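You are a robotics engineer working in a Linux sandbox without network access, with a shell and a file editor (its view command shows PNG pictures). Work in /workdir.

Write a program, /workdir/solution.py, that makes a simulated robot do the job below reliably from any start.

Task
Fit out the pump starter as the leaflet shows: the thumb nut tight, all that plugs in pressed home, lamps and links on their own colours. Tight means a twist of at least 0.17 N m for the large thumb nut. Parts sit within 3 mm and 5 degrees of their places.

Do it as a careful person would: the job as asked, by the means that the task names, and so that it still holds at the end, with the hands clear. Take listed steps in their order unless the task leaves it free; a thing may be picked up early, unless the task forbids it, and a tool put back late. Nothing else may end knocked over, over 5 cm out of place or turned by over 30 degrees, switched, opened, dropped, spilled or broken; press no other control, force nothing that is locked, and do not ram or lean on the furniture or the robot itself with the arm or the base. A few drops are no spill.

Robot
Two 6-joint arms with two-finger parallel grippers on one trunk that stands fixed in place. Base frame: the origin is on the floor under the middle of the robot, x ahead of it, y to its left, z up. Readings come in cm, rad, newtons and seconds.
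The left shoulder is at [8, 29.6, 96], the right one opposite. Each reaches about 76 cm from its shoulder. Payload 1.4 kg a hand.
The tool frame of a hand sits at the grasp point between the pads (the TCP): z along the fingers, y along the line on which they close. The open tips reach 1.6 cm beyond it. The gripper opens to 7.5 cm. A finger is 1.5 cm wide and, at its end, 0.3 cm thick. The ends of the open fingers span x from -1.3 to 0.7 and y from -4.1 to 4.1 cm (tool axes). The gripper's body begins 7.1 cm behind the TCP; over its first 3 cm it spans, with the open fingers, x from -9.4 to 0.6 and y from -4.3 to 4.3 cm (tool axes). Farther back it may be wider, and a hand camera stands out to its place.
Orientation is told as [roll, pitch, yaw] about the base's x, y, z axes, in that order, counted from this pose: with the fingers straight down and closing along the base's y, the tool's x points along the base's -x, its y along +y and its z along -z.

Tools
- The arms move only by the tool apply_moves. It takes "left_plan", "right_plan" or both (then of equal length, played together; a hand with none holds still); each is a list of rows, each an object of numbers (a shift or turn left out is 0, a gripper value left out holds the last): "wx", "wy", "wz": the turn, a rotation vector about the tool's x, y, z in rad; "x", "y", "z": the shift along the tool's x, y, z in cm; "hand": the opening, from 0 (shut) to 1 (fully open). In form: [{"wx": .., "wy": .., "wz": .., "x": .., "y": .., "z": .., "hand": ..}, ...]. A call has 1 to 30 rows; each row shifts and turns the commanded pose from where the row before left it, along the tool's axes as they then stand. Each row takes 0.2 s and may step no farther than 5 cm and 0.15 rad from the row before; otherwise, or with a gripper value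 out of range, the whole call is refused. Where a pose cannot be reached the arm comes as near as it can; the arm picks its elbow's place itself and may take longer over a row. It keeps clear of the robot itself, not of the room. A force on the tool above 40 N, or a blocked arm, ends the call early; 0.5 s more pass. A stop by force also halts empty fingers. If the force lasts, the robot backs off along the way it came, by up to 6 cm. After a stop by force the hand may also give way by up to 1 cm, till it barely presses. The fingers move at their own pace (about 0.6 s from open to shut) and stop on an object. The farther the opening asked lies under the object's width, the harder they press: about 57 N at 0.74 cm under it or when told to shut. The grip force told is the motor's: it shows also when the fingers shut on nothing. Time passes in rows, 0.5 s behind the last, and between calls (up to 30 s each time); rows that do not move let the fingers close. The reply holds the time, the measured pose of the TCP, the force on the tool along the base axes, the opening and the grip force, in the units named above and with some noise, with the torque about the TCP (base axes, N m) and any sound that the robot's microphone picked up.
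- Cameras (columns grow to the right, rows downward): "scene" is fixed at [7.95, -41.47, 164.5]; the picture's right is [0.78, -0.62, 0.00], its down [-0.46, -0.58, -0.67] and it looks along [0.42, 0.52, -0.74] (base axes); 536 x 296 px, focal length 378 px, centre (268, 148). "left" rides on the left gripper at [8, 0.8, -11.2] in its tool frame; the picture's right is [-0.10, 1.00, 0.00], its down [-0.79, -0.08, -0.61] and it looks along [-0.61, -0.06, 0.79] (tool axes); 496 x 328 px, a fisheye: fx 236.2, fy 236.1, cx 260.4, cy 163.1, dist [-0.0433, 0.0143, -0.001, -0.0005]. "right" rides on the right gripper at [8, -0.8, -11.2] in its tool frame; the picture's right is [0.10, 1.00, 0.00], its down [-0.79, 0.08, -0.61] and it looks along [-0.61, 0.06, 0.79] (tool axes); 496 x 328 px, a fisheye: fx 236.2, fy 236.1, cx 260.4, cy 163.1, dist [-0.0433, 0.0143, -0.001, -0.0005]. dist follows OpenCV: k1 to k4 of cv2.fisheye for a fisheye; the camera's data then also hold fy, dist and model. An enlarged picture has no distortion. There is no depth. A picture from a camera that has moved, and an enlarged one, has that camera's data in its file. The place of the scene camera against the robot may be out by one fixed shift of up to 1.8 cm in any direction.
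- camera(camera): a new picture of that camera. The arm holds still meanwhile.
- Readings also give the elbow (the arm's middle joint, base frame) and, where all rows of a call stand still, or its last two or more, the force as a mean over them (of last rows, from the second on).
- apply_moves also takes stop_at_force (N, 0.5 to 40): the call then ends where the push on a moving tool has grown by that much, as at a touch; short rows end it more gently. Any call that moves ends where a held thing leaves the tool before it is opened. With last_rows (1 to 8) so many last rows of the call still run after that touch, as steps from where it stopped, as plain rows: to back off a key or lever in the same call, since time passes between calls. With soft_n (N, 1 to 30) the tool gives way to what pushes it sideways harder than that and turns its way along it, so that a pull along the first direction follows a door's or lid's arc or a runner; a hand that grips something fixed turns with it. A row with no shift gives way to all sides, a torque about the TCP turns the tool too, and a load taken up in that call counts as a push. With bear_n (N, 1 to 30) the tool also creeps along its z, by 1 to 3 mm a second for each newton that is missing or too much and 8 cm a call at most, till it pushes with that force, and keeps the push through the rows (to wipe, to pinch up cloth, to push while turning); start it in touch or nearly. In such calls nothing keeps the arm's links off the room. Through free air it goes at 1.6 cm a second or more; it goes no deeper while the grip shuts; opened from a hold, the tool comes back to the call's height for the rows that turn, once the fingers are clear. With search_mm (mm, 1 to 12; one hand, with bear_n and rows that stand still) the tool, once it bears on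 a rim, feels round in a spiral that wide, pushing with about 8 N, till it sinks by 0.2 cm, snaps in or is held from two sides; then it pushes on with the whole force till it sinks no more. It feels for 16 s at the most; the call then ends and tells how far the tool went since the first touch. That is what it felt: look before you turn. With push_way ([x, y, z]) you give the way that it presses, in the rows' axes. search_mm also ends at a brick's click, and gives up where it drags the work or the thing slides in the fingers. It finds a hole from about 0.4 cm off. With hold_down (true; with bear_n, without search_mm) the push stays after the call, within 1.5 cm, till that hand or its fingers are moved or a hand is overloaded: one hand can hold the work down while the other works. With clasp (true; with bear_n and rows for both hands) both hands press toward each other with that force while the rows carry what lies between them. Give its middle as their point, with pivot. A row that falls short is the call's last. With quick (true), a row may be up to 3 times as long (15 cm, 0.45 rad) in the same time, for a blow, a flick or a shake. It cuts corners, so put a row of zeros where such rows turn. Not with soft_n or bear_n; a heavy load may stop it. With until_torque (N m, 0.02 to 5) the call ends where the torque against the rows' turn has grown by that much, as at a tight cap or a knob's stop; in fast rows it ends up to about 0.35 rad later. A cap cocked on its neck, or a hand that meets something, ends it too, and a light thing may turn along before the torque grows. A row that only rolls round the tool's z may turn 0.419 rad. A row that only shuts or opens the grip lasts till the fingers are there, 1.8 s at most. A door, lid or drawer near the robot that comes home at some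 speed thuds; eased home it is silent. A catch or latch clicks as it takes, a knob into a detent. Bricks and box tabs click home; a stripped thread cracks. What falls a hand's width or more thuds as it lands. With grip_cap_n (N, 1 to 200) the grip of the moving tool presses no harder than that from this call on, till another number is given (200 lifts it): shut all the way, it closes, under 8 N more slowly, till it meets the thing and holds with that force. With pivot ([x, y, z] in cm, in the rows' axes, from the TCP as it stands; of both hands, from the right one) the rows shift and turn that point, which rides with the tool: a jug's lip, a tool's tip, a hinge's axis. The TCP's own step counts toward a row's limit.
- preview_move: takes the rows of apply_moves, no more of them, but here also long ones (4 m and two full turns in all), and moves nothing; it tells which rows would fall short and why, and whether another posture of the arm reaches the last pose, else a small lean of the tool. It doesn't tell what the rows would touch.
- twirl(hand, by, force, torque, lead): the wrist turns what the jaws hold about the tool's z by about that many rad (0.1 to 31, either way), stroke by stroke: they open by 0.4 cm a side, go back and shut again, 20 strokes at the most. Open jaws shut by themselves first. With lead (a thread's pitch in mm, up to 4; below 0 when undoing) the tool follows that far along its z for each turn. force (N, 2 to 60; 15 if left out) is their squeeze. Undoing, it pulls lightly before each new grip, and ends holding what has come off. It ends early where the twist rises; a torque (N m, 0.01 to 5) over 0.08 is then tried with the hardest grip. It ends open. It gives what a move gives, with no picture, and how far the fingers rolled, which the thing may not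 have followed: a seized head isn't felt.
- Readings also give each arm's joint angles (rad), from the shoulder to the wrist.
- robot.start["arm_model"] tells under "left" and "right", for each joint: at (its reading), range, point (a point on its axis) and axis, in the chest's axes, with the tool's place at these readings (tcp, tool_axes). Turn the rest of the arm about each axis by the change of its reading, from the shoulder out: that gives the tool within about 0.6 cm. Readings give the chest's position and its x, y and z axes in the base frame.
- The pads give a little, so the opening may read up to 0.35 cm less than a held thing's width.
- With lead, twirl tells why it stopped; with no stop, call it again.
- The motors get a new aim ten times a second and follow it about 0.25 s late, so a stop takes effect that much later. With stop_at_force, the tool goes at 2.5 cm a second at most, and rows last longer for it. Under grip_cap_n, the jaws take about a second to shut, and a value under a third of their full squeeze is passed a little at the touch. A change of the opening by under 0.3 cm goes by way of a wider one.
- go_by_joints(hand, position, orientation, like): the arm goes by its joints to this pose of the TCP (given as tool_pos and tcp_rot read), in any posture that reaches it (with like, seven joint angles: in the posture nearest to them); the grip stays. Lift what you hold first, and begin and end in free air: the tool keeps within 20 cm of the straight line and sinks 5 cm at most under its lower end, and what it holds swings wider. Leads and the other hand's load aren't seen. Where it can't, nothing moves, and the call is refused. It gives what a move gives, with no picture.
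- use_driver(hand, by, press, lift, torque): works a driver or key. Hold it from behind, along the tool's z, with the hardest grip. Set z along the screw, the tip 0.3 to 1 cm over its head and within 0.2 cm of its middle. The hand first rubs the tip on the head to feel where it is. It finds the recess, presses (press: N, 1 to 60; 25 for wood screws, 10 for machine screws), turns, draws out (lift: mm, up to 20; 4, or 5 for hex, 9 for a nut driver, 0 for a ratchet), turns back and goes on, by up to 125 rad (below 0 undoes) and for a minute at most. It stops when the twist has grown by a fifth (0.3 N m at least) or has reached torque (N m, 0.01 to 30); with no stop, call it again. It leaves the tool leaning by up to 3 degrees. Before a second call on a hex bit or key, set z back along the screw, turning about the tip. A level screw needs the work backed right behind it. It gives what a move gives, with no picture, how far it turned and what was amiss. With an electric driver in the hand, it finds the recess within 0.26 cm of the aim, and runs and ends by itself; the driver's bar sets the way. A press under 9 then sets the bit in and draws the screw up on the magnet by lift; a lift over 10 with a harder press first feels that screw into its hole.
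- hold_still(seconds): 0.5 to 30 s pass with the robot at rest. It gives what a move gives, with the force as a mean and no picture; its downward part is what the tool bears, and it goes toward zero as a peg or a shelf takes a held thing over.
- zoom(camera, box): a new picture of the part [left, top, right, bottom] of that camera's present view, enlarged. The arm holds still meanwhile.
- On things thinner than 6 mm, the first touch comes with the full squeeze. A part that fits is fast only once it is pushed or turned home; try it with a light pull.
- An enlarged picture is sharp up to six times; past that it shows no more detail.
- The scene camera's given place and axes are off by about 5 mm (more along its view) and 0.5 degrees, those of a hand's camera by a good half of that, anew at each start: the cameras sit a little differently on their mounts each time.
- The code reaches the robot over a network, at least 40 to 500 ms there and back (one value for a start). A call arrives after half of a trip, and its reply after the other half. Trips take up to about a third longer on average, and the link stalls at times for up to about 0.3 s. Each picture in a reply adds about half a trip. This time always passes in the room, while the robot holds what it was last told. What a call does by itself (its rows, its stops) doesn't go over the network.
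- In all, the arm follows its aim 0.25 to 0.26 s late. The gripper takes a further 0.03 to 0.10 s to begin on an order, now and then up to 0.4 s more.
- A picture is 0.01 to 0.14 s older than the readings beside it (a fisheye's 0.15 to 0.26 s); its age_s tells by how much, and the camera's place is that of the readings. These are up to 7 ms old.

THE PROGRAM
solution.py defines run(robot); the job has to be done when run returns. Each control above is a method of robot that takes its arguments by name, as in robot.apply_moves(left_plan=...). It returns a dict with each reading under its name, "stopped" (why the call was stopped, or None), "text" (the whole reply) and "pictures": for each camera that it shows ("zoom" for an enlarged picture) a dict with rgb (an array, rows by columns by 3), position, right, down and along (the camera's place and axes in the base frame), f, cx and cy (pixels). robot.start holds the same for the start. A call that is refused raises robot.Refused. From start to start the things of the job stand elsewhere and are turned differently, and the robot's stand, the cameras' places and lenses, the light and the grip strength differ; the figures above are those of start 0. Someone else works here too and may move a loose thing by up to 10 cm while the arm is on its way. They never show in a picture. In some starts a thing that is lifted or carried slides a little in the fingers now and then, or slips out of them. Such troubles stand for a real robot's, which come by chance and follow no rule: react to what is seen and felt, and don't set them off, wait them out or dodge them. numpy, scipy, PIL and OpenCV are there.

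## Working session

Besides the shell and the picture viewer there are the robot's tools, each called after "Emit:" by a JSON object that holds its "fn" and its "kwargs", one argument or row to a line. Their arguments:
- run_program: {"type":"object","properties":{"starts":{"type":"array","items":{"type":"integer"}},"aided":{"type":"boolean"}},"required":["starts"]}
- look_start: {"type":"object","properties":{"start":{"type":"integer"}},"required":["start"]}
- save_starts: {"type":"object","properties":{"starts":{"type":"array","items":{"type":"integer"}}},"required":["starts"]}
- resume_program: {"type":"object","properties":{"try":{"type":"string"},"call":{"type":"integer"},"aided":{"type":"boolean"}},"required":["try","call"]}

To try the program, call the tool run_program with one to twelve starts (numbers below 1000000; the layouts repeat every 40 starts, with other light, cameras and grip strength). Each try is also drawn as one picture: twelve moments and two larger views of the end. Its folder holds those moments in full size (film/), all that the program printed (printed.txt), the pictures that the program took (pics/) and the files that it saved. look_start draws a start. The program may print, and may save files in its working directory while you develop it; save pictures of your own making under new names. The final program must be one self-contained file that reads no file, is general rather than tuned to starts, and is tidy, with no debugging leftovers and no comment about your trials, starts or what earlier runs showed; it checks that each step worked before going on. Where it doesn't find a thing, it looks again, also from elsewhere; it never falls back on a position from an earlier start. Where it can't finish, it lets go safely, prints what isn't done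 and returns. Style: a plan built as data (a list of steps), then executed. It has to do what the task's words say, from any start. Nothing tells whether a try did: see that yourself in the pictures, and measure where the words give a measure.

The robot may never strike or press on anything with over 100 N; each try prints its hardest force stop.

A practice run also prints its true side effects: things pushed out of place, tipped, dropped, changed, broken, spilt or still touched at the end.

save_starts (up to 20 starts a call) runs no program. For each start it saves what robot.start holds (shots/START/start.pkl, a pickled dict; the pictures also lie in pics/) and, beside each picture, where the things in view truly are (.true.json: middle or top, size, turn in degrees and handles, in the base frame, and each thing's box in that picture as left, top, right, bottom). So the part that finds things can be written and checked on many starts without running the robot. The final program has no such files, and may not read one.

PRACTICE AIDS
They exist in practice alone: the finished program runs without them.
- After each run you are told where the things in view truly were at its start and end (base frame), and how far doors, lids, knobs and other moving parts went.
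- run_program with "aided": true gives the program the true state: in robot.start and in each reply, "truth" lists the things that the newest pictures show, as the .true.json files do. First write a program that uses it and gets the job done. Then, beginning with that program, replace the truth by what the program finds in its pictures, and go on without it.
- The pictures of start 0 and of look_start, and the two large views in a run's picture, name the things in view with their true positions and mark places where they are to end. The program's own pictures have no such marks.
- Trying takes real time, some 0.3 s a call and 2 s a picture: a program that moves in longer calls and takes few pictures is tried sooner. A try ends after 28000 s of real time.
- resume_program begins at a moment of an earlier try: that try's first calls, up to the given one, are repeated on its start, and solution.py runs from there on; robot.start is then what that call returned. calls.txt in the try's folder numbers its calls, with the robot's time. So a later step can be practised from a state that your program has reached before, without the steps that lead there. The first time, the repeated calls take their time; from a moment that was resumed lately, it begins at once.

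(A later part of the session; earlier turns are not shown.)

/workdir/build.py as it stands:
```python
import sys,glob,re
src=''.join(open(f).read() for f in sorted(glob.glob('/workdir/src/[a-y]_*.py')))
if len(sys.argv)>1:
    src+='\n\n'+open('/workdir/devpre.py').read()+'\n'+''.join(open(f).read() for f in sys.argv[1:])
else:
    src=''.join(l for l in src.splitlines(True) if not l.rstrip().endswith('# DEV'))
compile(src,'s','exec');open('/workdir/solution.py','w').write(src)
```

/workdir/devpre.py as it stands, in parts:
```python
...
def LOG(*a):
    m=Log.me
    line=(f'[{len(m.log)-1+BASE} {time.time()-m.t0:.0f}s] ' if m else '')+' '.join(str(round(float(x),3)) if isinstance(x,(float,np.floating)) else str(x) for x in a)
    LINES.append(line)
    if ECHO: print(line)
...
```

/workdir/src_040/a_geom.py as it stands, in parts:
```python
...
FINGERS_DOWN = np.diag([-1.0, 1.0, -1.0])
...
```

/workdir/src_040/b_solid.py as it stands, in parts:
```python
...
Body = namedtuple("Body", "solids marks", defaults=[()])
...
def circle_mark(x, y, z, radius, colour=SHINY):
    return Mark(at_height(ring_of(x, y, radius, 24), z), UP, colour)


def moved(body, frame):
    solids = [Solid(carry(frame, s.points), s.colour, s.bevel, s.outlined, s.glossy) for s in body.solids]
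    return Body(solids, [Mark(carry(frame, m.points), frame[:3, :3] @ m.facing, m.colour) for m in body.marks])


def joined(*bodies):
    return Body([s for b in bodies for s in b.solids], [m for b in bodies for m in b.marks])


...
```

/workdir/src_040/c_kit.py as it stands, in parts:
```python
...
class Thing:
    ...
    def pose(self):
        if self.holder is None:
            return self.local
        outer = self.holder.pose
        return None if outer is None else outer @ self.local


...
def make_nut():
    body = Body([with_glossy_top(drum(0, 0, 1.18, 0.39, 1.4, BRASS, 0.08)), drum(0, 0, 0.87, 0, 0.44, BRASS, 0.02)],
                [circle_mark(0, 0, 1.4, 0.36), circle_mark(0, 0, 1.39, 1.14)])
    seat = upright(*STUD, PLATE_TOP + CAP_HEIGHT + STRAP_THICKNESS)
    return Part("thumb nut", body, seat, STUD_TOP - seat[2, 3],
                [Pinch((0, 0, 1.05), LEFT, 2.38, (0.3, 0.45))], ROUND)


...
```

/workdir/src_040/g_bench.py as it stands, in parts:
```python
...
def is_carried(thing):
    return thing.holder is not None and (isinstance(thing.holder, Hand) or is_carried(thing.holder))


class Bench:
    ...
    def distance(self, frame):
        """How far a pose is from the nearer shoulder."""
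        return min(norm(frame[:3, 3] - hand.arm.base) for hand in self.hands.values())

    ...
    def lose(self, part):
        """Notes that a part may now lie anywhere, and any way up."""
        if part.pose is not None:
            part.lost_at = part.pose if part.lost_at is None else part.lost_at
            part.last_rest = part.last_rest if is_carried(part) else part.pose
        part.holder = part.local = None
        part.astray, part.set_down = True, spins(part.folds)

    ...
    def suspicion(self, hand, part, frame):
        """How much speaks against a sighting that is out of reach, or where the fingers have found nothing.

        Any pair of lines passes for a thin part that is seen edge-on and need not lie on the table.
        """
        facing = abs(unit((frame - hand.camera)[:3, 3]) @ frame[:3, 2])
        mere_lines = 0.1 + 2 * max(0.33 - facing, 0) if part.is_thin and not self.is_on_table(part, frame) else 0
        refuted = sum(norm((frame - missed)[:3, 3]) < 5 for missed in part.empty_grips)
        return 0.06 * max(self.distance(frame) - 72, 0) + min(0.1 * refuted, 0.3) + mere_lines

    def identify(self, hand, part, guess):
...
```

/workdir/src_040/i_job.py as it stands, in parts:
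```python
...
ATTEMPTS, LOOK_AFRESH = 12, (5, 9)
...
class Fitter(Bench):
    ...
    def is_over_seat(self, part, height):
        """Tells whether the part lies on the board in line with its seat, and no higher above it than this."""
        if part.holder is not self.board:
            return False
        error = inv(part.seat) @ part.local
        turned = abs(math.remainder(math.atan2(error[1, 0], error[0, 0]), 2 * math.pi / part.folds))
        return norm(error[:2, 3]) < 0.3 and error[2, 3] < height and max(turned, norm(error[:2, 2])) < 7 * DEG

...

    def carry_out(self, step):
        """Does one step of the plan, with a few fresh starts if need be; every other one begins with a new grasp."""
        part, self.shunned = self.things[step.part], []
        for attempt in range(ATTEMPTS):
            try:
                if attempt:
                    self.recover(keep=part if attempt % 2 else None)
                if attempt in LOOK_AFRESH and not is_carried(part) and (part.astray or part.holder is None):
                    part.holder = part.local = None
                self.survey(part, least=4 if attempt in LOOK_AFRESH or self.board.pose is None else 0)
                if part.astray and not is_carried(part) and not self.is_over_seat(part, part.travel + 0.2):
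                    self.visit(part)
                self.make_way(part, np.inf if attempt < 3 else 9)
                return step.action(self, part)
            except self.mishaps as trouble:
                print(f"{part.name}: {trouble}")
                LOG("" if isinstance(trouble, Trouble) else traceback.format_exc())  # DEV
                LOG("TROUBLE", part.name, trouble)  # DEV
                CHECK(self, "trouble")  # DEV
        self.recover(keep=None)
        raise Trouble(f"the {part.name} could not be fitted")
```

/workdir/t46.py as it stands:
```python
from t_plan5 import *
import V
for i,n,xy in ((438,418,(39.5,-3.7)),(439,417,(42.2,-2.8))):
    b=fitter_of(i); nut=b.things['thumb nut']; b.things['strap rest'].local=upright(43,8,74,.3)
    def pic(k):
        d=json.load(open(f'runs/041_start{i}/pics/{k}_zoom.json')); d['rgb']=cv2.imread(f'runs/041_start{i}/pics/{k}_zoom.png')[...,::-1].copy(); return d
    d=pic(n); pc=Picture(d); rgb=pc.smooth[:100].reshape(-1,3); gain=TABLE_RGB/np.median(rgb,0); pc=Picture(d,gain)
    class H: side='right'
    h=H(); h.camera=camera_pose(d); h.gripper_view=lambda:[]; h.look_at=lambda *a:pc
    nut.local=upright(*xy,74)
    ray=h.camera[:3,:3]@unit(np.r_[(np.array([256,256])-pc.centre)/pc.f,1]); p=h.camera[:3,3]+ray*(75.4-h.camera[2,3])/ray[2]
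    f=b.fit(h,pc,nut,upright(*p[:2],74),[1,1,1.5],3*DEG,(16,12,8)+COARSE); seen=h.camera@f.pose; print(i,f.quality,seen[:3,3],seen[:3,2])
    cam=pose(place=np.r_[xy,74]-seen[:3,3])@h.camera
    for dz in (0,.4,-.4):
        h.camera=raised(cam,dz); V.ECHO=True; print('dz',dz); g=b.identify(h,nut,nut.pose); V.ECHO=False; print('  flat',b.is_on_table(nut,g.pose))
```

```bash
cd /workdir && cat > e24.py <<'E'
def sub(f,a,b):
    s=open(f).read(); assert s.count(a)==1,(f,a,s.count(a)); open(f,'w').write(s.replace(a,b))
sub('src/c_kit.py','''                [circle_mark(0, 0, 1.4, 0.36), circle_mark(0, 0, 1.39, 1.14)])
''','''                [circle_mark(0, 0, 1.4, 0.36), circle_mark(0, 0, 1.39, 1.14)])
    underside = [circle_mark(0, 0, -z, radius) for z, radius in ((0, 0.36), (0, 0.85), (0.4, 1.14))]
    body = joined(body, moved(Body([], underside), pose(FINGERS_DOWN)))
''')
sub('src/g_bench.py','''        Any pair of lines passes for a thin part that is seen edge-on and need not lie on the table.
''','''        Any pair of lines passes for a thin part that is seen edge-on and need not lie on the table. A part that
        was only set down may have toppled, but has not turned end for end.
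''')
sub('src/g_bench.py','''        return 0.06 * max(self.distance(frame) - 72, 0) + min(0.1 * refuted, 0.3) + mere_lines
''','''        overturned = not part.astray and frame[:3, 2] @ part.pose[:3, 2] < -0.5
        return 0.06 * max(self.distance(frame) - 72, 0) + min(0.1 * refuted, 0.3) + mere_lines + 0.5 * overturned
''')
sub('src/i_job.py','''    def carry_out(self, step):
''','''    def forget(self, part):
        """Gives up what is known of a part's pose, unless it is held, in its seat, or untouched on its holder."""
        if is_carried(part):
            return
        if part.astray or part.holder is None:
            part.holder = part.local = None
        elif part.last_rest is not None and not self.is_over_seat(part, part.travel + 0.2):
            self.lose(part)

    def carry_out(self, step):
''')
sub('src/i_job.py','''                if attempt in LOOK_AFRESH and not is_carried(part) and (part.astray or part.holder is None):
                    part.holder = part.local = None
''','''                if attempt in LOOK_AFRESH:
                    self.forget(part)
''')
E
python e24.py; grep -n "def circle_mark" -A4 src/*.py; grep -n "def moved" -A6 src/*.py; grep -n "^FINGERS_DOWN" src/*.py
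sed -i 's/for dz in (0,.4,-.4):/for nut.astray,dz in itertools.product((False,True),(0,.4,-.4)):/; s/V.ECHO=True; print(.dz.,dz); g=/g=/; s/print(.  flat.,/print(nut.astray,dz,round(g.score,2),g.pose[:3,3],g.pose[:3,2],/' t46.py; timeout 100 python t46.py 2>&1 | cut -c1-150 | head -30
```

```text
src/b_solid.py:84:def circle_mark(x, y, z, radius, colour=SHINY):
src/b_solid.py-85-    return Mark(at_height(ring_of(x, y, radius, 24), z), UP, colour)
src/b_solid.py-86-
src/b_solid.py-87-
src/b_solid.py-88-def moved(body, frame):
src/b_solid.py:88:def moved(body, frame):
src/b_solid.py-89-    solids = [Solid(carry(frame, s.points), s.colour, s.bevel, s.outlined, s.glossy) for s in body.solids]
src/b_solid.py-90-    return Body(solids, [Mark(carry(frame, m.points), frame[:3, :3] @ m.facing, m.colour) for m in body.marks])
src/b_solid.py-91-
src/b_solid.py-92-
src/b_solid.py-93-def joined(*bodies):
src/b_solid.py-94-    return Body([s for b in bodies for s in b.solids], [m for b in bodies for m in b.marks])
src/a_geom.py:27:FINGERS_DOWN = np.diag([-1.0, 1.0, -1.0])
438 0.6447368421052632 [39.445 -3.599 74.704] [-0.003  0.001  1.   ]
False 0 0.69 [39.494 -3.699 74.   ] [0. 0. 1.] True
False 0.4 0.7 [39.497 -3.697 74.   ] [0. 0. 1.] True
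False -0.4 0.72 [39.495 -3.699 74.   ] [0. 0. 1.] True
True 0 0.69 [39.494 -3.699 74.   ] [0. 0. 1.] True
True 0.4 0.7 [39.497 -3.697 74.   ] [0. 0. 1.] True
True -0.4 0.72 [39.495 -3.699 74.   ] [0. 0. 1.] True
439 0.6143790849673203 [41.788 -2.367 73.991] [ 0.001 -0.004  1.   ]
False 0 0.67 [42.202 -2.805 74.   ] [0. 0. 1.] True
False 0.4 0.71 [42.195 -2.806 74.   ] [0. 0. 1.] True
False -0.4 0.72 [42.203 -2.809 74.   ] [0. 0. 1.] True
True 0 0.67 [42.202 -2.805 74.   ] [0. 0. 1.] True
True 0.4 0.71 [42.195 -2.806 74.   ] [0. 0. 1.] True
True -0.4 0.72 [42.203 -2.809 74.   ] [0. 0. 1.] True
```

```bash
cd /workdir && python build.py && python lint.py; cp -r src src_042; md5sum solution.py; grep -c "DEV\|LOG(" solution.py
```

```text
used once: []
2569 lines; >120: 0 max 120
[]
03d1ed03b46dbadcb7a0835f2620b30d  solution.py
0
```

Emit:
{"fn": "run_program", "kwargs": {
  "starts": [478,479,400,405,411,417]
}}

```text
start 478: the program ran to its end; ended at 1904 s after 1419 calls; force stops 0; side effects: none; picture: runs/043_start478/film.png
truly, at the start (base frame, cm): start capacitor middle [58.2, 32.8, 77.6], turned -66.0 degrees; run capacitor middle [59.8, 22.1, 77.6], turned -68.0 degrees; capacitor strap middle [66.8, -14.7, 76.0], turned -87.0 degrees; fuse carrier middle [49.4, 24.5, 76.5], turned -105.0 degrees; plug-in relay middle [41.8, 26.6, 76.7], turned -105.0 degrees; fuse carrier middle [47.9, 19.1, 76.5], turned -105.0 degrees; plug-in relay middle [40.4, 21.1, 76.7], turned -105.0 degrees; red pilot lamp middle [49.4, -16.2, 76.3], turned -94.0 degrees; red link plug middle [43.1, -20.4, 76.2], turned -94.0 degrees; yellow pilot lamp middle [49.1, -20.6, 76.3], turned -94.0 degrees; yellow link plug middle [43.7, -11.3, 76.2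], turned -94.0 degrees; green pilot lamp middle [49.6, -11.8, 76.3], turned -94.0 degrees; blue link plug middle [43.4, -15.9, 76.2], turned -94.0 degrees; large thumb nut middle [58.8, -5.1, 74.7], turned -115.0 degrees; fuse block middle [45.2, 22.8, 74.7], turned -105.0 degrees; brown mailer left front ear middle [41.8, -39.5, 74.1], turned to -0.0 degrees (shut 90.0, open 0.0)
truly, at the end (base frame, cm): start capacitor middle [65.1, 15.8, 78.8], turned -104.0 degrees; run capacitor middle [65.1, 9.4, 78.8], turned -118.0 degrees; capacitor strap middle [65.1, 12.6, 82.1], turned -89.0 degrees; fuse carrier middle [64.3, -0.6, 77.5], turned -90.0 degrees; plug-in relay middle [58.9, 16.4, 77.7], turned -90.0 degrees; fuse carrier middle [64.3, 3.8, 77.5], turned -90.0 degrees; plug-in relay middle [58.8, 11.2, 77.7], turned -90.0 degrees; red pilot lamp middle [58.3, 6.4, 77.3], turned -59.0 degrees; red link plug middle [54.6, 14.2, 77.2], turned -90.0 degrees; yellow pilot lamp middle [58.3, 2.5, 77.3], turned -51.0 degrees; yellow link plug middle [54.6, 9.0, 77.2], turned -90.0 degrees; green pilot lamp middle [58.3, -1.4, 77.3], turned -112.0 degrees; blue link plug middle [54.6, 3.8, 77.2], turned -90.0 degrees; large thumb nut middle [65.1, 12.6, 83.1], turned 158.0 degrees; brown mailer left front ear middle [41.8, -39.5, 74.1], turned to -0.0 degrees (shut 90.0, open 0.0); fuse block middle [45.3, 22.7, 74.7], turned -105.0 degrees
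truly, parts that move: brown mailer left front ear turns from 90 (shut) to 0 (open) degrees: -0 at the start, -0 to -0 on the way, -0 at the end; brown mailer left inner wall turns from 90 (shut) to 0 (open) degrees: 0 at the start, 0 to 0 on the way, 0 at the end

start 479: the program ran to its end; ended at 1643 s after 1313 calls; force stops 0; side effects: none; picture: runs/043_start479/film.png
truly, at the start (base frame, cm): start capacitor middle [59.6, 39.7, 77.6], turned -93.0 degrees; run capacitor middle [70.5, 30.5, 77.6], turned -128.0 degrees; fuse carrier middle [53.5, 32.2, 76.5], turned -71.0 degrees; plug-in relay middle [46.1, 29.7, 76.7], turned -71.0 degrees; fuse carrier middle [55.2, 26.9, 76.5], turned -71.0 degrees; plug-in relay middle [47.8, 24.4, 76.7], turned -71.0 degrees; red pilot lamp middle [49.8, -14.3, 76.3], turned -77.0 degrees; red link plug middle [44.9, -20.1, 76.2], turned -77.0 degrees; yellow pilot lamp middle [50.8, -18.6, 76.3], turned -77.0 degrees; yellow link plug middle [43.0, -11.1, 76.2], turned -77.0 degrees; green pilot lamp middle [48.9, -10.0, 76.3], turned -77.0 degrees; blue link plug middle [44.0, -15.6, 76.2], turned -77.0 degrees; large thumb nut middle [59.5, -5.0, 74.7], turned -65.0 degrees; brown mailer left front ear middle [41.8, -39.5, 74.1], turned to -0.0 degrees (shut 90.0, open 0.0); brown mailer front wall middle [41.7, -51.0, 74.1], turned to 0.0 degrees (shut 90.0, open 0.0); fuse block middle [50.9, 28.4, 74.7], turned -71.0 degrees
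truly, at the end (base frame, cm): start capacitor middle [65.1, 15.8, 78.8], turned -148.0 degrees; run capacitor middle [65.1, 9.4, 78.8], turned -164.0 degrees; capacitor strap middle [65.1, 12.6, 82.1], turned -89.0 degrees; fuse carrier middle [64.3, -0.6, 77.5], turned -90.0 degrees; plug-in relay middle [58.9, 16.4, 77.7], turned -90.0 degrees; fuse carrier middle [64.3, 3.8, 77.5], turned -90.0 degrees; plug-in relay middle [58.9, 11.2, 77.7], turned -90.0 degrees; red pilot lamp middle [58.3, 6.4, 77.3], turned -50.0 degrees; red link plug middle [54.6, 14.2, 77.2], turned -90.0 degrees; yellow pilot lamp middle [58.3, 2.5, 77.3], turned -100.0 degrees; yellow link plug middle [54.6, 9.0, 77.2], turned -90.0 degrees; green pilot lamp middle [58.3, -1.4, 77.3], turned -98.0 degrees; blue link plug middle [54.6, 3.8, 77.2], turned -90.0 degrees; large thumb nut middle [65.1, 12.6, 83.1], turned -160.0 degrees; brown mailer left front ear middle [41.8, -39.5, 74.1], turned to -0.0 degrees (shut 90.0, open 0.0); fuse block middle [51.0, 28.4, 74.7], turned -71.0 degrees
truly, parts that move: brown mailer left front ear turns from 90 (shut) to 0 (open) degrees: -0 at the start, -0 to -0 on the way, -0 at the end; brown mailer front wall turns from 90 (shut) to 0 (open) degrees: 0 at the start, 0 to 0 on the way, 0 at the end; brown mailer left inner wall turns from 90 (shut) to 0 (open) degrees: 0 at the start, 0 to 0 on the way, 0 at the end; brown mailer left wall top turns from 90 (shut) to 0 (open) degrees: 0 at the start, 0 to 0 on the way, 0 at the end

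start 400: the program ran to its end; ended at 1724 s after 1336 calls; force stops 0; side effects: none; picture: runs/043_start400/film.png
truly, at the start (base frame, cm): start capacitor middle [71.5, 37.8, 77.6], turned -73.0 degrees; run capacitor middle [67.0, 30.7, 77.6], turned -89.0 degrees; capacitor strap middle [65.2, -18.4, 76.0], turned -92.0 degrees; fuse carrier middle [55.1, 30.7, 76.5], turned -71.0 degrees; plug-in relay middle [47.7, 28.2, 76.7], turned -71.0 degrees; fuse carrier middle [56.9, 25.3, 76.5], turned -71.0 degrees; plug-in relay middle [49.5, 22.9, 76.7], turned -71.0 degrees; red pilot lamp middle [47.6, -13.3, 76.3], turned -119.0 degrees; red link plug middle [40.2, -14.4, 76.2], turned -119.0 degrees; yellow pilot lamp middle [45.5, -17.1, 76.3], turned -119.0 degrees; yellow link plug middle [44.6, -6.3, 76.2], turned -119.0 degrees; green pilot lamp middle [49.7, -9.4, 76.3], turned -119.0 degrees; blue link plug middle [42.4, -10.4, 76.2], turned -119.0 degrees; large thumb nut middle [63.4, -10.1, 74.7], turned -114.0 degrees; brown mailer left front ear middle [41.8, -39.5, 74.1], turned to -0.0 degrees (shut 90.0, open 0.0); brown mailer front wall middle [41.7, -51.0, 74.1], turned to 0.0 degrees (shut 90.0, open 0.0)
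truly, at the end (base frame, cm): start capacitor middle [65.1, 15.8, 78.8], turned -132.0 degrees; run capacitor middle [65.1, 9.4, 78.8], turned -129.0 degrees; capacitor strap middle [65.1, 12.6, 82.1], turned -88.0 degrees; fuse carrier middle [64.2, -0.6, 77.5], turned -90.0 degrees; plug-in relay middle [58.9, 16.4, 77.8], turned -90.0 degrees; fuse carrier middle [64.3, 3.8, 77.5], turned -90.0 degrees; plug-in relay middle [58.9, 11.2, 77.7], turned -90.0 degrees; red pilot lamp middle [58.3, 6.4, 77.3], turned -91.0 degrees; red link plug middle [54.6, 14.2, 77.2], turned -90.0 degrees; yellow pilot lamp middle [58.3, 2.5, 77.3], turned -100.0 degrees; yellow link plug middle [54.6, 9.0, 77.2], turned -90.0 degrees; green pilot lamp middle [58.3, -1.4, 77.3], turned -90.0 degrees; blue link plug middle [54.6, 3.8, 77.2], turned -90.0 degrees; large thumb nut middle [65.1, 12.6, 83.1], turned -166.0 degrees; brown mailer left front ear middle [41.8, -39.5, 74.1], turned to -0.0 degrees (shut 90.0, open 0.0); brown mailer left inner wall middle [50.5, -31.6, 74.1], turned to 0.0 degrees (shut 90.0, open 0.0)
truly, parts that move: brown mailer left front ear turns from 90 (shut) to 0 (open) degrees: -0 at the start, -0 to -0 on the way, -0 at the end; brown mailer front wall turns from 90 (shut) to 0 (open) degrees: 0 at the start, 0 to 0 on the way, 0 at the end; brown mailer left inner wall turns from 90 (shut) to 0 (open) degrees: 0 at the start, 0 to 0 on the way, 0 at the end

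start 405: the program ran to its end; ended at 1608 s after 1278 calls; force stops 0; side effects: none; picture: runs/043_start405/film.png
truly, at the start (base frame, cm): start capacitor middle [63.1, 36.0, 77.6], turned -94.0 degrees; run capacitor middle [65.1, 25.6, 77.6], turned -96.0 degrees; capacitor strap middle [67.4, -13.7, 76.0], turned -98.0 degrees; fuse carrier middle [52.1, 34.3, 76.5], turned -63.0 degrees; plug-in relay middle [45.1, 30.7, 76.7], turned -63.0 degrees; fuse carrier middle [54.6, 29.3, 76.5], turned -63.0 degrees; plug-in relay middle [47.7, 25.7, 76.7], turned -63.0 degrees; red pilot lamp middle [47.2, -9.3, 76.3], turned -80.0 degrees; red link plug middle [42.1, -14.9, 76.2], turned -80.0 degrees; yellow pilot lamp middle [48.0, -13.6, 76.3], turned -80.0 degrees; yellow link plug middle [40.5, -5.8, 76.2], turned -80.0 degrees; green pilot lamp middle [46.4, -5.0, 76.3], turned -80.0 degrees; blue link plug middle [41.3, -10.4, 76.2], turned -80.0 degrees; large thumb nut middle [55.1, -14.0, 74.7], turned -91.0 degrees; brown mailer left front ear middle [41.8, -39.5, 74.1], turned to -0.0 degrees (shut 90.0, open 0.0); brown mailer front wall middle [41.7, -51.0, 74.1], turned to 0.0 degrees (shut 90.0, open 0.0)
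truly, at the end (base frame, cm): start capacitor middle [65.1, 15.8, 78.8], turned -174.0 degrees; run capacitor middle [65.1, 9.4, 78.8], turned 175.0 degrees; capacitor strap middle [65.1, 12.6, 82.1], turned -89.0 degrees; fuse carrier middle [64.3, -0.6, 77.5], turned -90.0 degrees; plug-in relay middle [58.9, 16.4, 77.7], turned -90.0 degrees; fuse carrier middle [64.4, 3.8, 77.6], turned -90.0 degrees; plug-in relay middle [58.8, 11.2, 77.8], turned -90.0 degrees; red pilot lamp middle [58.4, 6.4, 77.3], turned -40.0 degrees; red link plug middle [54.6, 14.2, 77.2], turned -90.0 degrees; yellow pilot lamp middle [58.3, 2.5, 77.3], turned -60.0 degrees; yellow link plug middle [54.6, 9.0, 77.2], turned -90.0 degrees; green pilot lamp middle [58.3, -1.4, 77.3], turned -71.0 degrees; blue link plug middle [54.6, 3.8, 77.2], turned -90.0 degrees; large thumb nut middle [65.1, 12.6, 83.1], turned -58.0 degrees; brown mailer left front ear middle [41.8, -39.5, 74.1], turned to -0.0 degrees (shut 90.0, open 0.0); brown mailer left inner wall middle [50.5, -31.6, 74.1], turned to 0.0 degrees (shut 90.0, open 0.0)
truly, parts that move: brown mailer left front ear turns from 90 (shut) to 0 (open) degrees: -0 at the start, -0 to -0 on the way, -0 at the end; brown mailer front wall turns from 90 (shut) to 0 (open) degrees: 0 at the start, 0 to 0 on the way, 0 at the end; brown mailer left inner wall turns from 90 (shut) to 0 (open) degrees: 0 at the start, 0 to 0 on the way, 0 at the end
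start capacitor: the hand was stopped on its way

start 411: the program ran to its end; ended at 2096 s after 1558 calls; force stops 1, the hardest at 40 N; side effects: none; picture: runs/043_start411/film.png
truly, at the start (base frame, cm): start capacitor middle [75.8, 34.4, 77.6], turned -54.0 degrees; run capacitor middle [69.1, 24.8, 77.6], turned -85.0 degrees; capacitor strap middle [67.9, -13.7, 76.0], turned -90.0 degrees; fuse carrier middle [54.5, 37.9, 76.5], turned -93.0 degrees; plug-in relay middle [46.7, 38.3, 76.7], turned -93.0 degrees; fuse carrier middle [54.2, 32.3, 76.5], turned -93.0 degrees; plug-in relay middle [46.4, 32.7, 76.7], turned -93.0 degrees; red pilot lamp middle [47.0, -16.5, 76.3], turned -76.0 degrees; red link plug middle [42.3, -22.4, 76.2], turned -76.0 degrees; yellow pilot lamp middle [48.1, -20.8, 76.3], turned -76.0 degrees; yellow link plug middle [40.1, -13.5, 76.2], turned -76.0 degrees; green pilot lamp middle [46.0, -12.3, 76.3], turned -76.0 degrees; blue link plug middle [41.2, -17.9, 76.2], turned -76.0 degrees; large thumb nut middle [55.4, -16.1, 74.7], turned -67.0 degrees; lamp block middle [44.1, -17.2, 74.7], turned -76.0 degrees; fuse block middle [50.8, 35.3, 74.7], turned -93.0 degrees
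truly, at the end (base frame, cm): start capacitor middle [65.1, 15.8, 78.8], turned -112.0 degrees; run capacitor middle [65.1, 9.4, 78.8], turned -120.0 degrees; capacitor strap middle [65.1, 12.6, 82.1], turned -88.0 degrees; fuse carrier middle [64.3, -0.6, 77.5], turned -90.0 degrees; plug-in relay middle [58.9, 16.4, 77.7], turned -90.0 degrees; fuse carrier middle [64.2, 3.8, 77.5], turned -90.0 degrees; plug-in relay middle [58.9, 11.2, 77.7], turned -90.0 degrees; red pilot lamp middle [58.3, 6.4, 77.3], turned -38.0 degrees; red link plug middle [54.6, 14.2, 77.2], turned -90.0 degrees; yellow pilot lamp middle [58.3, 2.5, 77.3], turned -110.0 degrees; yellow link plug middle [54.6, 9.0, 77.2], turned -90.0 degrees; green pilot lamp middle [58.3, -1.4, 77.3], turned -32.0 degrees; blue link plug middle [54.6, 3.8, 77.2], turned -90.0 degrees; large thumb nut middle [65.1, 12.6, 83.1], turned -50.0 degrees; brown mailer left front ear middle [41.8, -39.5, 74.1], turned to -0.0 degrees (shut 90.0, open 0.0); lamp block middle [44.2, -17.1, 74.7], turned -77.0 degrees
truly, parts that move: brown mailer left front ear turns from 90 (shut) to 0 (open) degrees: -0 at the start, -0 to -0 on the way, -0 at the end; brown mailer left inner wall turns from 90 (shut) to 0 (open) degrees: 0 at the start, 0 to 0 on the way, 0 at the end
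strap: the hand was stopped on its way
strap rest: it has slipped from its hold

start 417: the program ran to its end; ended at 2102 s after 1385 calls; force stops 0; side effects: none; picture: runs/043_start417/film.png
truly, at the start (base frame, cm): start capacitor middle [56.8, 35.7, 77.6], turned -107.0 degrees; run capacitor middle [69.3, 27.7, 77.6], turned -98.0 degrees; capacitor strap middle [71.0, -10.4, 76.0], turned -82.0 degrees; fuse carrier middle [48.6, 20.1, 76.5], turned -94.0 degrees; plug-in relay middle [40.8, 20.7, 76.7], turned -94.0 degrees; fuse carrier middle [48.2, 14.5, 76.5], turned -94.0 degrees; plug-in relay middle [40.4, 15.1, 76.7], turned -94.0 degrees; red pilot lamp middle [51.5, -16.4, 76.3], turned -98.0 degrees; red link plug middle [44.9, -20.1, 76.2], turned -98.0 degrees; yellow pilot lamp middle [50.8, -20.8, 76.3], turned -98.0 degrees; yellow link plug middle [46.2, -11.0, 76.2], turned -98.0 degrees; green pilot lamp middle [52.1, -12.0, 76.3], turned -98.0 degrees; blue link plug middle [45.5, -15.6, 76.2], turned -98.0 degrees; large thumb nut middle [63.0, -16.2, 74.7], turned -103.0 degrees; brown mailer left front ear middle [41.8, -39.5, 74.1], turned to -0.0 degrees (shut 90.0, open 0.0); brown mailer front wall middle [41.7, -51.0, 74.1], turned to 0.0 degrees (shut 90.0, open 0.0)
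truly, at the end (base frame, cm): start capacitor middle [65.0, 15.8, 78.8], turned -180.0 degrees; run capacitor middle [65.1, 9.4, 78.8], turned -167.0 degrees; capacitor strap middle [65.1, 12.6, 82.1], turned -88.0 degrees; fuse carrier middle [64.3, -0.6, 77.5], turned -90.0 degrees; plug-in relay middle [58.9, 16.4, 77.7], turned -90.0 degrees; fuse carrier middle [64.3, 3.8, 77.5], turned -90.0 degrees; plug-in relay middle [58.8, 11.2, 77.8], turned -90.0 degrees; red pilot lamp middle [58.3, 6.4, 77.3], turned -50.0 degrees; red link plug middle [54.6, 14.2, 77.2], turned -90.0 degrees; yellow pilot lamp middle [58.3, 2.5, 77.3], turned -121.0 degrees; yellow link plug middle [54.6, 9.0, 77.2], turned -90.0 degrees; green pilot lamp middle [58.3, -1.4, 77.3], turned -111.0 degrees; blue link plug middle [54.6, 3.8, 77.2], turned -90.0 degrees; large thumb nut middle [65.1, 12.6, 83.1], turned -104.0 degrees; brown mailer left front ear middle [41.8, -39.5, 74.1], turned to -0.0 degrees (shut 90.0, open 0.0); fuse block middle [44.9, 17.5, 74.7], turned -94.0 degrees
truly, parts that move: brown mailer left front ear turns from 90 (shut) to 0 (open) degrees: -0 at the start, -0 to -0 on the way, -0 at the end; brown mailer front wall turns from 90 (shut) to 0 (open) degrees: 0 at the start, 0 to 0 on the way, 0 at the end; brown mailer left inner wall turns from 90 (shut) to 0 (open) degrees: 0 at the start, 0 to 0 on the way, 0 at the end
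```

Emit:
{"fn": "run_program", "kwargs": {
  "starts": [422,427,453,470]
}}

```text
start 422: the program ran to its end; ended at 2025 s after 1353 calls; force stops 0; side effects: none; picture: runs/044_start422/film.png
truly, at the start (base frame, cm): start capacitor middle [67.0, 37.6, 77.6], turned -76.0 degrees; run capacitor middle [56.7, 22.9, 77.6], turned -84.0 degrees; capacitor strap middle [67.9, -17.1, 76.0], turned -94.0 degrees; fuse carrier middle [53.2, 35.6, 76.5], turned -94.0 degrees; plug-in relay middle [45.4, 36.2, 76.7], turned -94.0 degrees; fuse carrier middle [52.7, 30.0, 76.5], turned -94.0 degrees; plug-in relay middle [45.0, 30.6, 76.7], turned -94.0 degrees; red pilot lamp middle [46.2, -3.6, 76.3], turned -83.0 degrees; red link plug middle [40.7, -8.9, 76.2], turned -83.0 degrees; yellow pilot lamp middle [46.7, -8.0, 76.3], turned -83.0 degrees; yellow link plug middle [39.7, 0.3, 76.2], turned -83.0 degrees; green pilot lamp middle [45.7, 0.7, 76.3], turned -83.0 degrees; blue link plug middle [40.2, -4.3, 76.2], turned -83.0 degrees; large thumb nut middle [56.4, -5.6, 74.7], turned -93.0 degrees; brown mailer left front ear middle [41.8, -39.5, 74.1], turned to -0.0 degrees (shut 90.0, open 0.0); brown mailer front wall middle [41.7, -51.0, 74.1], turned to 0.0 degrees (shut 90.0, open 0.0)
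truly, at the end (base frame, cm): start capacitor middle [65.1, 15.8, 78.8], turned -175.0 degrees; run capacitor middle [65.1, 9.4, 78.8], turned 173.0 degrees; capacitor strap middle [65.1, 12.6, 82.1], turned -88.0 degrees; fuse carrier middle [64.3, -0.6, 77.6], turned -90.0 degrees; plug-in relay middle [58.9, 16.4, 77.7], turned -90.0 degrees; fuse carrier middle [64.3, 3.8, 77.5], turned -90.0 degrees; plug-in relay middle [58.8, 11.2, 77.7], turned -90.0 degrees; red pilot lamp middle [58.3, 6.4, 77.3], turned -51.0 degrees; red link plug middle [54.6, 14.2, 77.2], turned -90.0 degrees; yellow pilot lamp middle [58.3, 2.5, 77.3], turned -70.0 degrees; yellow link plug middle [54.6, 9.0, 77.2], turned -90.0 degrees; green pilot lamp middle [58.3, -1.4, 77.3], turned -80.0 degrees; blue link plug middle [54.6, 3.8, 77.2], turned -90.0 degrees; large thumb nut middle [65.1, 12.6, 83.1], turned -60.0 degrees; brown mailer left front ear middle [41.8, -39.5, 74.1], turned to -0.0 degrees (shut 90.0, open 0.0); brown mailer left inner wall middle [50.5, -31.6, 74.1], turned to 0.0 degrees (shut 90.0, open 0.0)
truly, parts that move: brown mailer left front ear turns from 90 (shut) to 0 (open) degrees: -0 at the start, -0 to -0 on the way, -0 at the end; brown mailer front wall turns from 90 (shut) to 0 (open) degrees: 0 at the start, 0 to 0 on the way, 0 at the end; brown mailer left inner wall turns from 90 (shut) to 0 (open) degrees: 0 at the start, 0 to 0 on the way, 0 at the end
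green lamp: the arm cannot line it up

start 427: the program ran to its end; ended at 4765 s after 3461 calls; force stops 2, the hardest at 40 N; side effects: none; picture: runs/044_start427/film.png
truly, at the start (base frame, cm): start capacitor middle [64.3, 38.4, 77.6], turned -85.0 degrees; run capacitor middle [71.1, 17.0, 77.6], turned -87.0 degrees; capacitor strap middle [70.0, -14.4, 76.0], turned -108.0 degrees; fuse carrier middle [50.0, 26.8, 76.5], turned -103.0 degrees; plug-in relay middle [42.4, 28.5, 76.7], turned -103.0 degrees; fuse carrier middle [48.8, 21.3, 76.5], turned -103.0 degrees; plug-in relay middle [41.2, 23.1, 76.7], turned -103.0 degrees; red pilot lamp middle [47.8, -6.5, 76.3], turned -55.0 degrees; red link plug middle [45.6, -13.7, 76.2], turned -55.0 degrees; yellow pilot lamp middle [50.4, -10.1, 76.3], turned -55.0 degrees; yellow link plug middle [40.3, -6.2, 76.2], turned -55.0 degrees; green pilot lamp middle [45.3, -2.9, 76.3], turned -55.0 degrees; blue link plug middle [43.0, -9.9, 76.2], turned -55.0 degrees; large thumb nut middle [57.2, -15.1, 74.7], turned -87.0 degrees; brown mailer left front ear middle [41.8, -39.5, 74.1], turned to -0.0 degrees (shut 90.0, open 0.0); fuse block middle [45.9, 24.9, 74.7], turned -103.0 degrees
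truly, at the end (base frame, cm): start capacitor middle [65.1, 15.8, 78.8], turned -154.0 degrees; run capacitor middle [65.0, 9.4, 78.8], turned -46.0 degrees; capacitor strap middle [64.4, -11.4, 75.1], turned -90.0 degrees; fuse carrier middle [50.0, 26.8, 76.5], turned -103.0 degrees; plug-in relay middle [42.4, 28.5, 76.7], turned -103.0 degrees; fuse carrier middle [48.8, 21.3, 76.5], turned -103.0 degrees; plug-in relay middle [41.2, 23.1, 76.7], turned -103.0 degrees; red pilot lamp middle [47.9, -6.9, 76.3], turned -58.0 degrees; red link plug middle [45.3, -14.0, 76.2], turned -58.0 degrees; yellow pilot lamp middle [50.3, -10.6, 76.3], turned -58.0 degrees; yellow link plug middle [40.4, -6.3, 76.2], turned -58.0 degrees; green pilot lamp middle [45.5, -3.4, 76.3], turned -57.0 degrees; blue link plug middle [42.8, -10.1, 76.2], turned -57.0 degrees; large thumb nut middle [56.0, -17.4, 74.7], turned -89.0 degrees; brown mailer left front ear middle [41.8, -39.5, 74.1], turned to -0.0 degrees (shut 90.0, open 0.0); fuse block middle [45.9, 24.9, 74.7], turned -103.0 degrees
truly, parts that move: brown mailer left front ear turns from 90 (shut) to 0 (open) degrees: -0 at the start, -0 to -0 on the way, -0 at the end; brown mailer left inner wall turns from 90 (shut) to 0 (open) degrees: 0 at the start, 0 to 0 on the way, 0 at the end; brown mailer front wall turns from 90 (shut) to 0 (open) degrees: 0 at the start, 0 to 0 on the way, 0 at the end
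strap rest: the hand was stopped on its way
strap rest: no grasp leads to its place
strap rest: no grasp leads to its place
strap rest: no grasp leads to its place
strap rest: no grasp leads to its place
strap rest: there is no place for it as it sits in the fingers
strap rest: no grasp leads to its place
strap rest: no grasp leads to its place
strap rest: no grasp leads to its place
strap rest: the fingers did not close on it
strap rest: the fingers did not close on it
strap rest: no grasp leads to its place
Giving up (the strap rest could not be fitted). Not done: strap rest, strap, thumb nut, strap rest, first fuse carrier, second fuse carrier, first relay, second relay, green lamp, yellow lamp, red lamp, blue link, yellow link, red link

start 453: the program ran to its end; ended at 1899 s after 1304 calls; force stops 0; side effects: none; picture: runs/044_start453/film.png
truly, at the start (base frame, cm): start capacitor middle [66.1, 35.6, 77.6], turned -58.0 degrees; run capacitor middle [71.2, 24.7, 77.6], turned -91.0 degrees; capacitor strap middle [66.2, -12.5, 76.0], turned -114.0 degrees; fuse carrier middle [54.3, 33.4, 76.5], turned -112.0 degrees; plug-in relay middle [47.1, 36.3, 76.7], turned -112.0 degrees; fuse carrier middle [52.2, 28.2, 76.5], turned -112.0 degrees; plug-in relay middle [45.0, 31.2, 76.7], turned -112.0 degrees; red pilot lamp middle [47.6, -9.4, 76.3], turned -87.0 degrees; red link plug middle [41.9, -14.4, 76.2], turned -87.0 degrees; yellow pilot lamp middle [47.9, -13.8, 76.3], turned -87.0 degrees; yellow link plug middle [41.4, -5.2, 76.2], turned -87.0 degrees; green pilot lamp middle [47.4, -5.0, 76.3], turned -87.0 degrees; blue link plug middle [41.6, -9.8, 76.2], turned -87.0 degrees; large thumb nut middle [57.8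, -10.7, 74.7], turned -99.0 degrees; lamp block middle [44.6, -9.6, 74.7], turned -87.0 degrees; fuse block middle [49.9, 32.2, 74.7], turned -112.0 degrees
truly, at the end (base frame, cm): start capacitor middle [65.1, 15.8, 78.8], turned -127.0 degrees; run capacitor middle [65.1, 9.4, 78.8], turned -158.0 degrees; capacitor strap middle [65.1, 12.6, 82.1], turned -88.0 degrees; fuse carrier middle [64.3, -0.6, 77.5], turned -90.0 degrees; plug-in relay middle [58.9, 16.4, 77.7], turned -90.0 degrees; fuse carrier middle [64.3, 3.8, 77.5], turned -90.0 degrees; plug-in relay middle [58.9, 11.2, 77.7], turned -90.0 degrees; red pilot lamp middle [58.3, 6.4, 77.3], turned -58.0 degrees; red link plug middle [54.6, 14.2, 77.2], turned -90.0 degrees; yellow pilot lamp middle [58.3, 2.5, 77.3], turned -53.0 degrees; yellow link plug middle [54.6, 9.0, 77.2], turned -90.0 degrees; green pilot lamp middle [58.3, -1.4, 77.3], turned -111.0 degrees; blue link plug middle [54.6, 3.8, 77.2], turned -90.0 degrees; large thumb nut middle [65.1, 12.6, 83.1], turned -79.0 degrees; brown mailer left front ear middle [41.8, -39.5, 74.1], turned to -0.0 degrees (shut 90.0, open 0.0); fuse block middle [50.1, 32.1, 74.7], turned -113.0 degrees
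truly, parts that move: brown mailer left front ear turns from 90 (shut) to 0 (open) degrees: -0 at the start, -0 to -0 on the way, -0 at the end; brown mailer left inner wall turns from 90 (shut) to 0 (open) degrees: 0 at the start, 0 to 0 on the way, 0 at the end

start 470: the program ran to its end; ended at 1735 s after 1338 calls; force stops 0; side effects: none; picture: runs/044_start470/film.png
truly, at the start (base frame, cm): start capacitor middle [65.7, 35.8, 77.6], turned -115.0 degrees; run capacitor middle [67.4, 23.6, 77.6], turned -97.0 degrees; capacitor strap middle [69.3, -13.7, 76.0], turned -90.0 degrees; fuse carrier middle [52.5, 34.6, 76.5], turned -102.0 degrees; plug-in relay middle [44.8, 36.3, 76.7], turned -102.0 degrees; fuse carrier middle [51.3, 29.2, 76.5], turned -102.0 degrees; plug-in relay middle [43.7, 30.8, 76.7], turned -102.0 degrees; red pilot lamp middle [50.8, -7.6, 76.3], turned -63.0 degrees; red link plug middle [47.5, -14.4, 76.2], turned -63.0 degrees; yellow pilot lamp middle [52.8, -11.5, 76.3], turned -63.0 degrees; yellow link plug middle [43.3, -6.2, 76.2], turned -63.0 degrees; green pilot lamp middle [48.8, -3.6, 76.3], turned -63.0 degrees; blue link plug middle [45.4, -10.3, 76.2], turned -63.0 degrees; large thumb nut middle [62.2, -7.0, 74.7], turned -86.0 degrees; brown mailer left front ear middle [41.8, -39.5, 74.1], turned to -0.0 degrees (shut 90.0, open 0.0); brown mailer front wall middle [41.7, -51.0, 74.1], turned to 0.0 degrees (shut 90.0, open 0.0)
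truly, at the end (base frame, cm): start capacitor middle [65.0, 15.8, 78.8], turned -155.0 degrees; run capacitor middle [65.1, 9.4, 78.8], turned -118.0 degrees; capacitor strap middle [65.1, 12.6, 82.1], turned -88.0 degrees; fuse carrier middle [64.3, -0.6, 77.5], turned -90.0 degrees; plug-in relay middle [58.9, 16.4, 77.7], turned -90.0 degrees; fuse carrier middle [64.3, 3.8, 77.5], turned -90.0 degrees; plug-in relay middle [58.9, 11.2, 77.7], turned -90.0 degrees; red pilot lamp middle [58.4, 6.4, 77.3], turned -29.0 degrees; red link plug middle [54.6, 14.2, 77.2], turned -90.0 degrees; yellow pilot lamp middle [58.3, 2.5, 77.3], turned -53.0 degrees; yellow link plug middle [54.6, 9.0, 77.2], turned -90.0 degrees; green pilot lamp middle [58.3, -1.4, 77.3], turned -79.0 degrees; blue link plug middle [54.6, 3.8, 77.2], turned -90.0 degrees; large thumb nut middle [65.1, 12.6, 83.1], turned -81.0 degrees; brown mailer left front ear middle [41.8, -39.5, 74.1], turned to -0.0 degrees (shut 90.0, open 0.0); fuse block middle [48.6, 32.7, 74.7], turned -102.0 degrees
truly, parts that move: brown mailer left front ear turns from 90 (shut) to 0 (open) degrees: -0 at the start, -0 to -0 on the way, -0 at the end; brown mailer front wall turns from 90 (shut) to 0 (open) degrees: 0 at the start, 0 to 0 on the way, 0 at the end; brown mailer left inner wall turns from 90 (shut) to 0 (open) degrees: 0 at the start, 0 to 0 on the way, 0 at the end
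```

View /workdir/runs/044_start427/film.png

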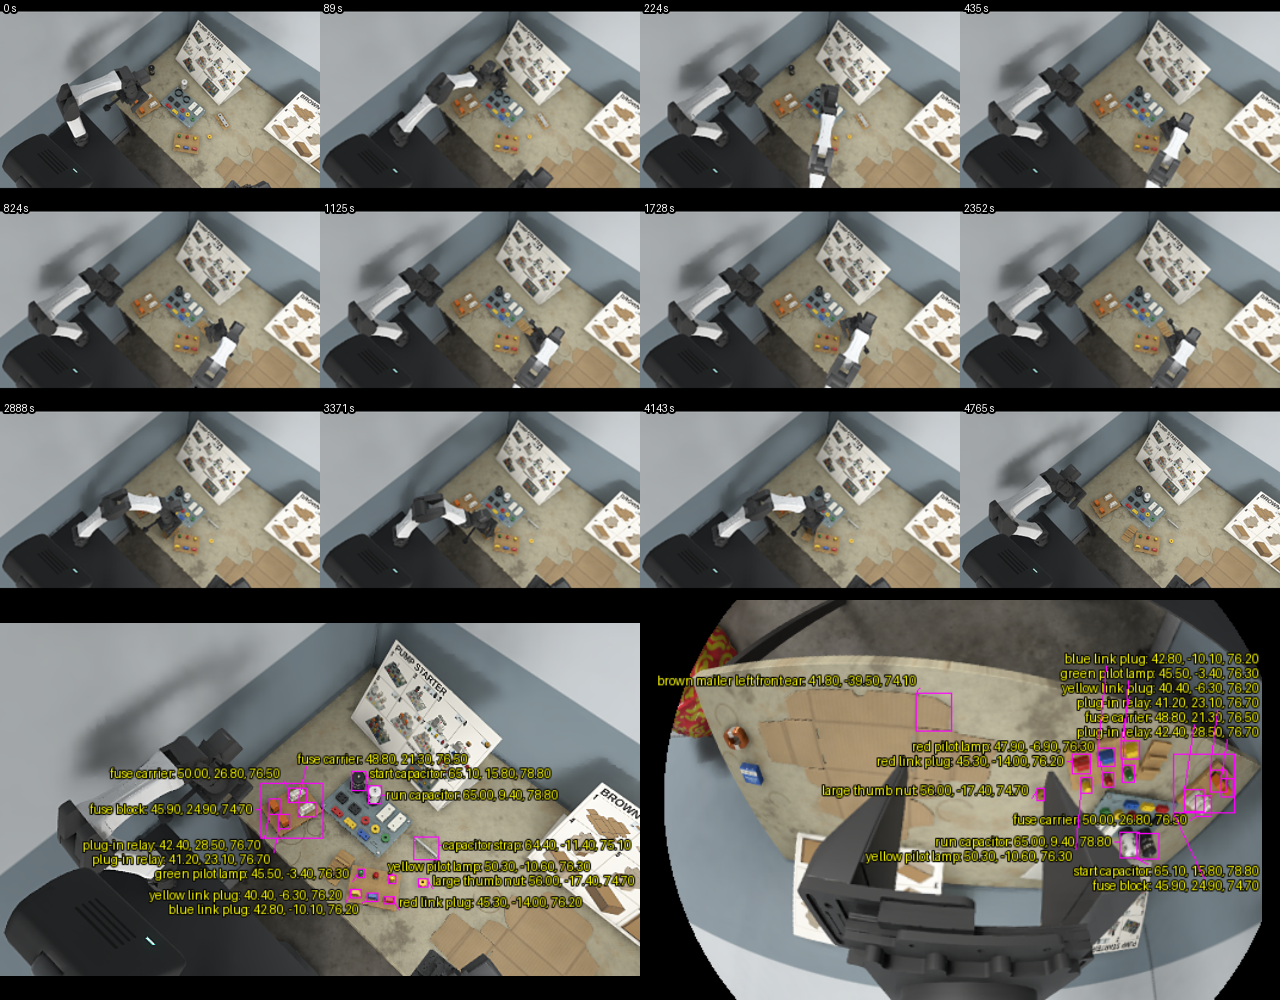

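```bash
cd /workdir && md5sum solution.py runs/044_start427/solution.py
```

```text
03d1ed03b46dbadcb7a0835f2620b30d  solution.py
03d1ed03b46dbadcb7a0835f2620b30d  runs/044_start427/solution.py
```

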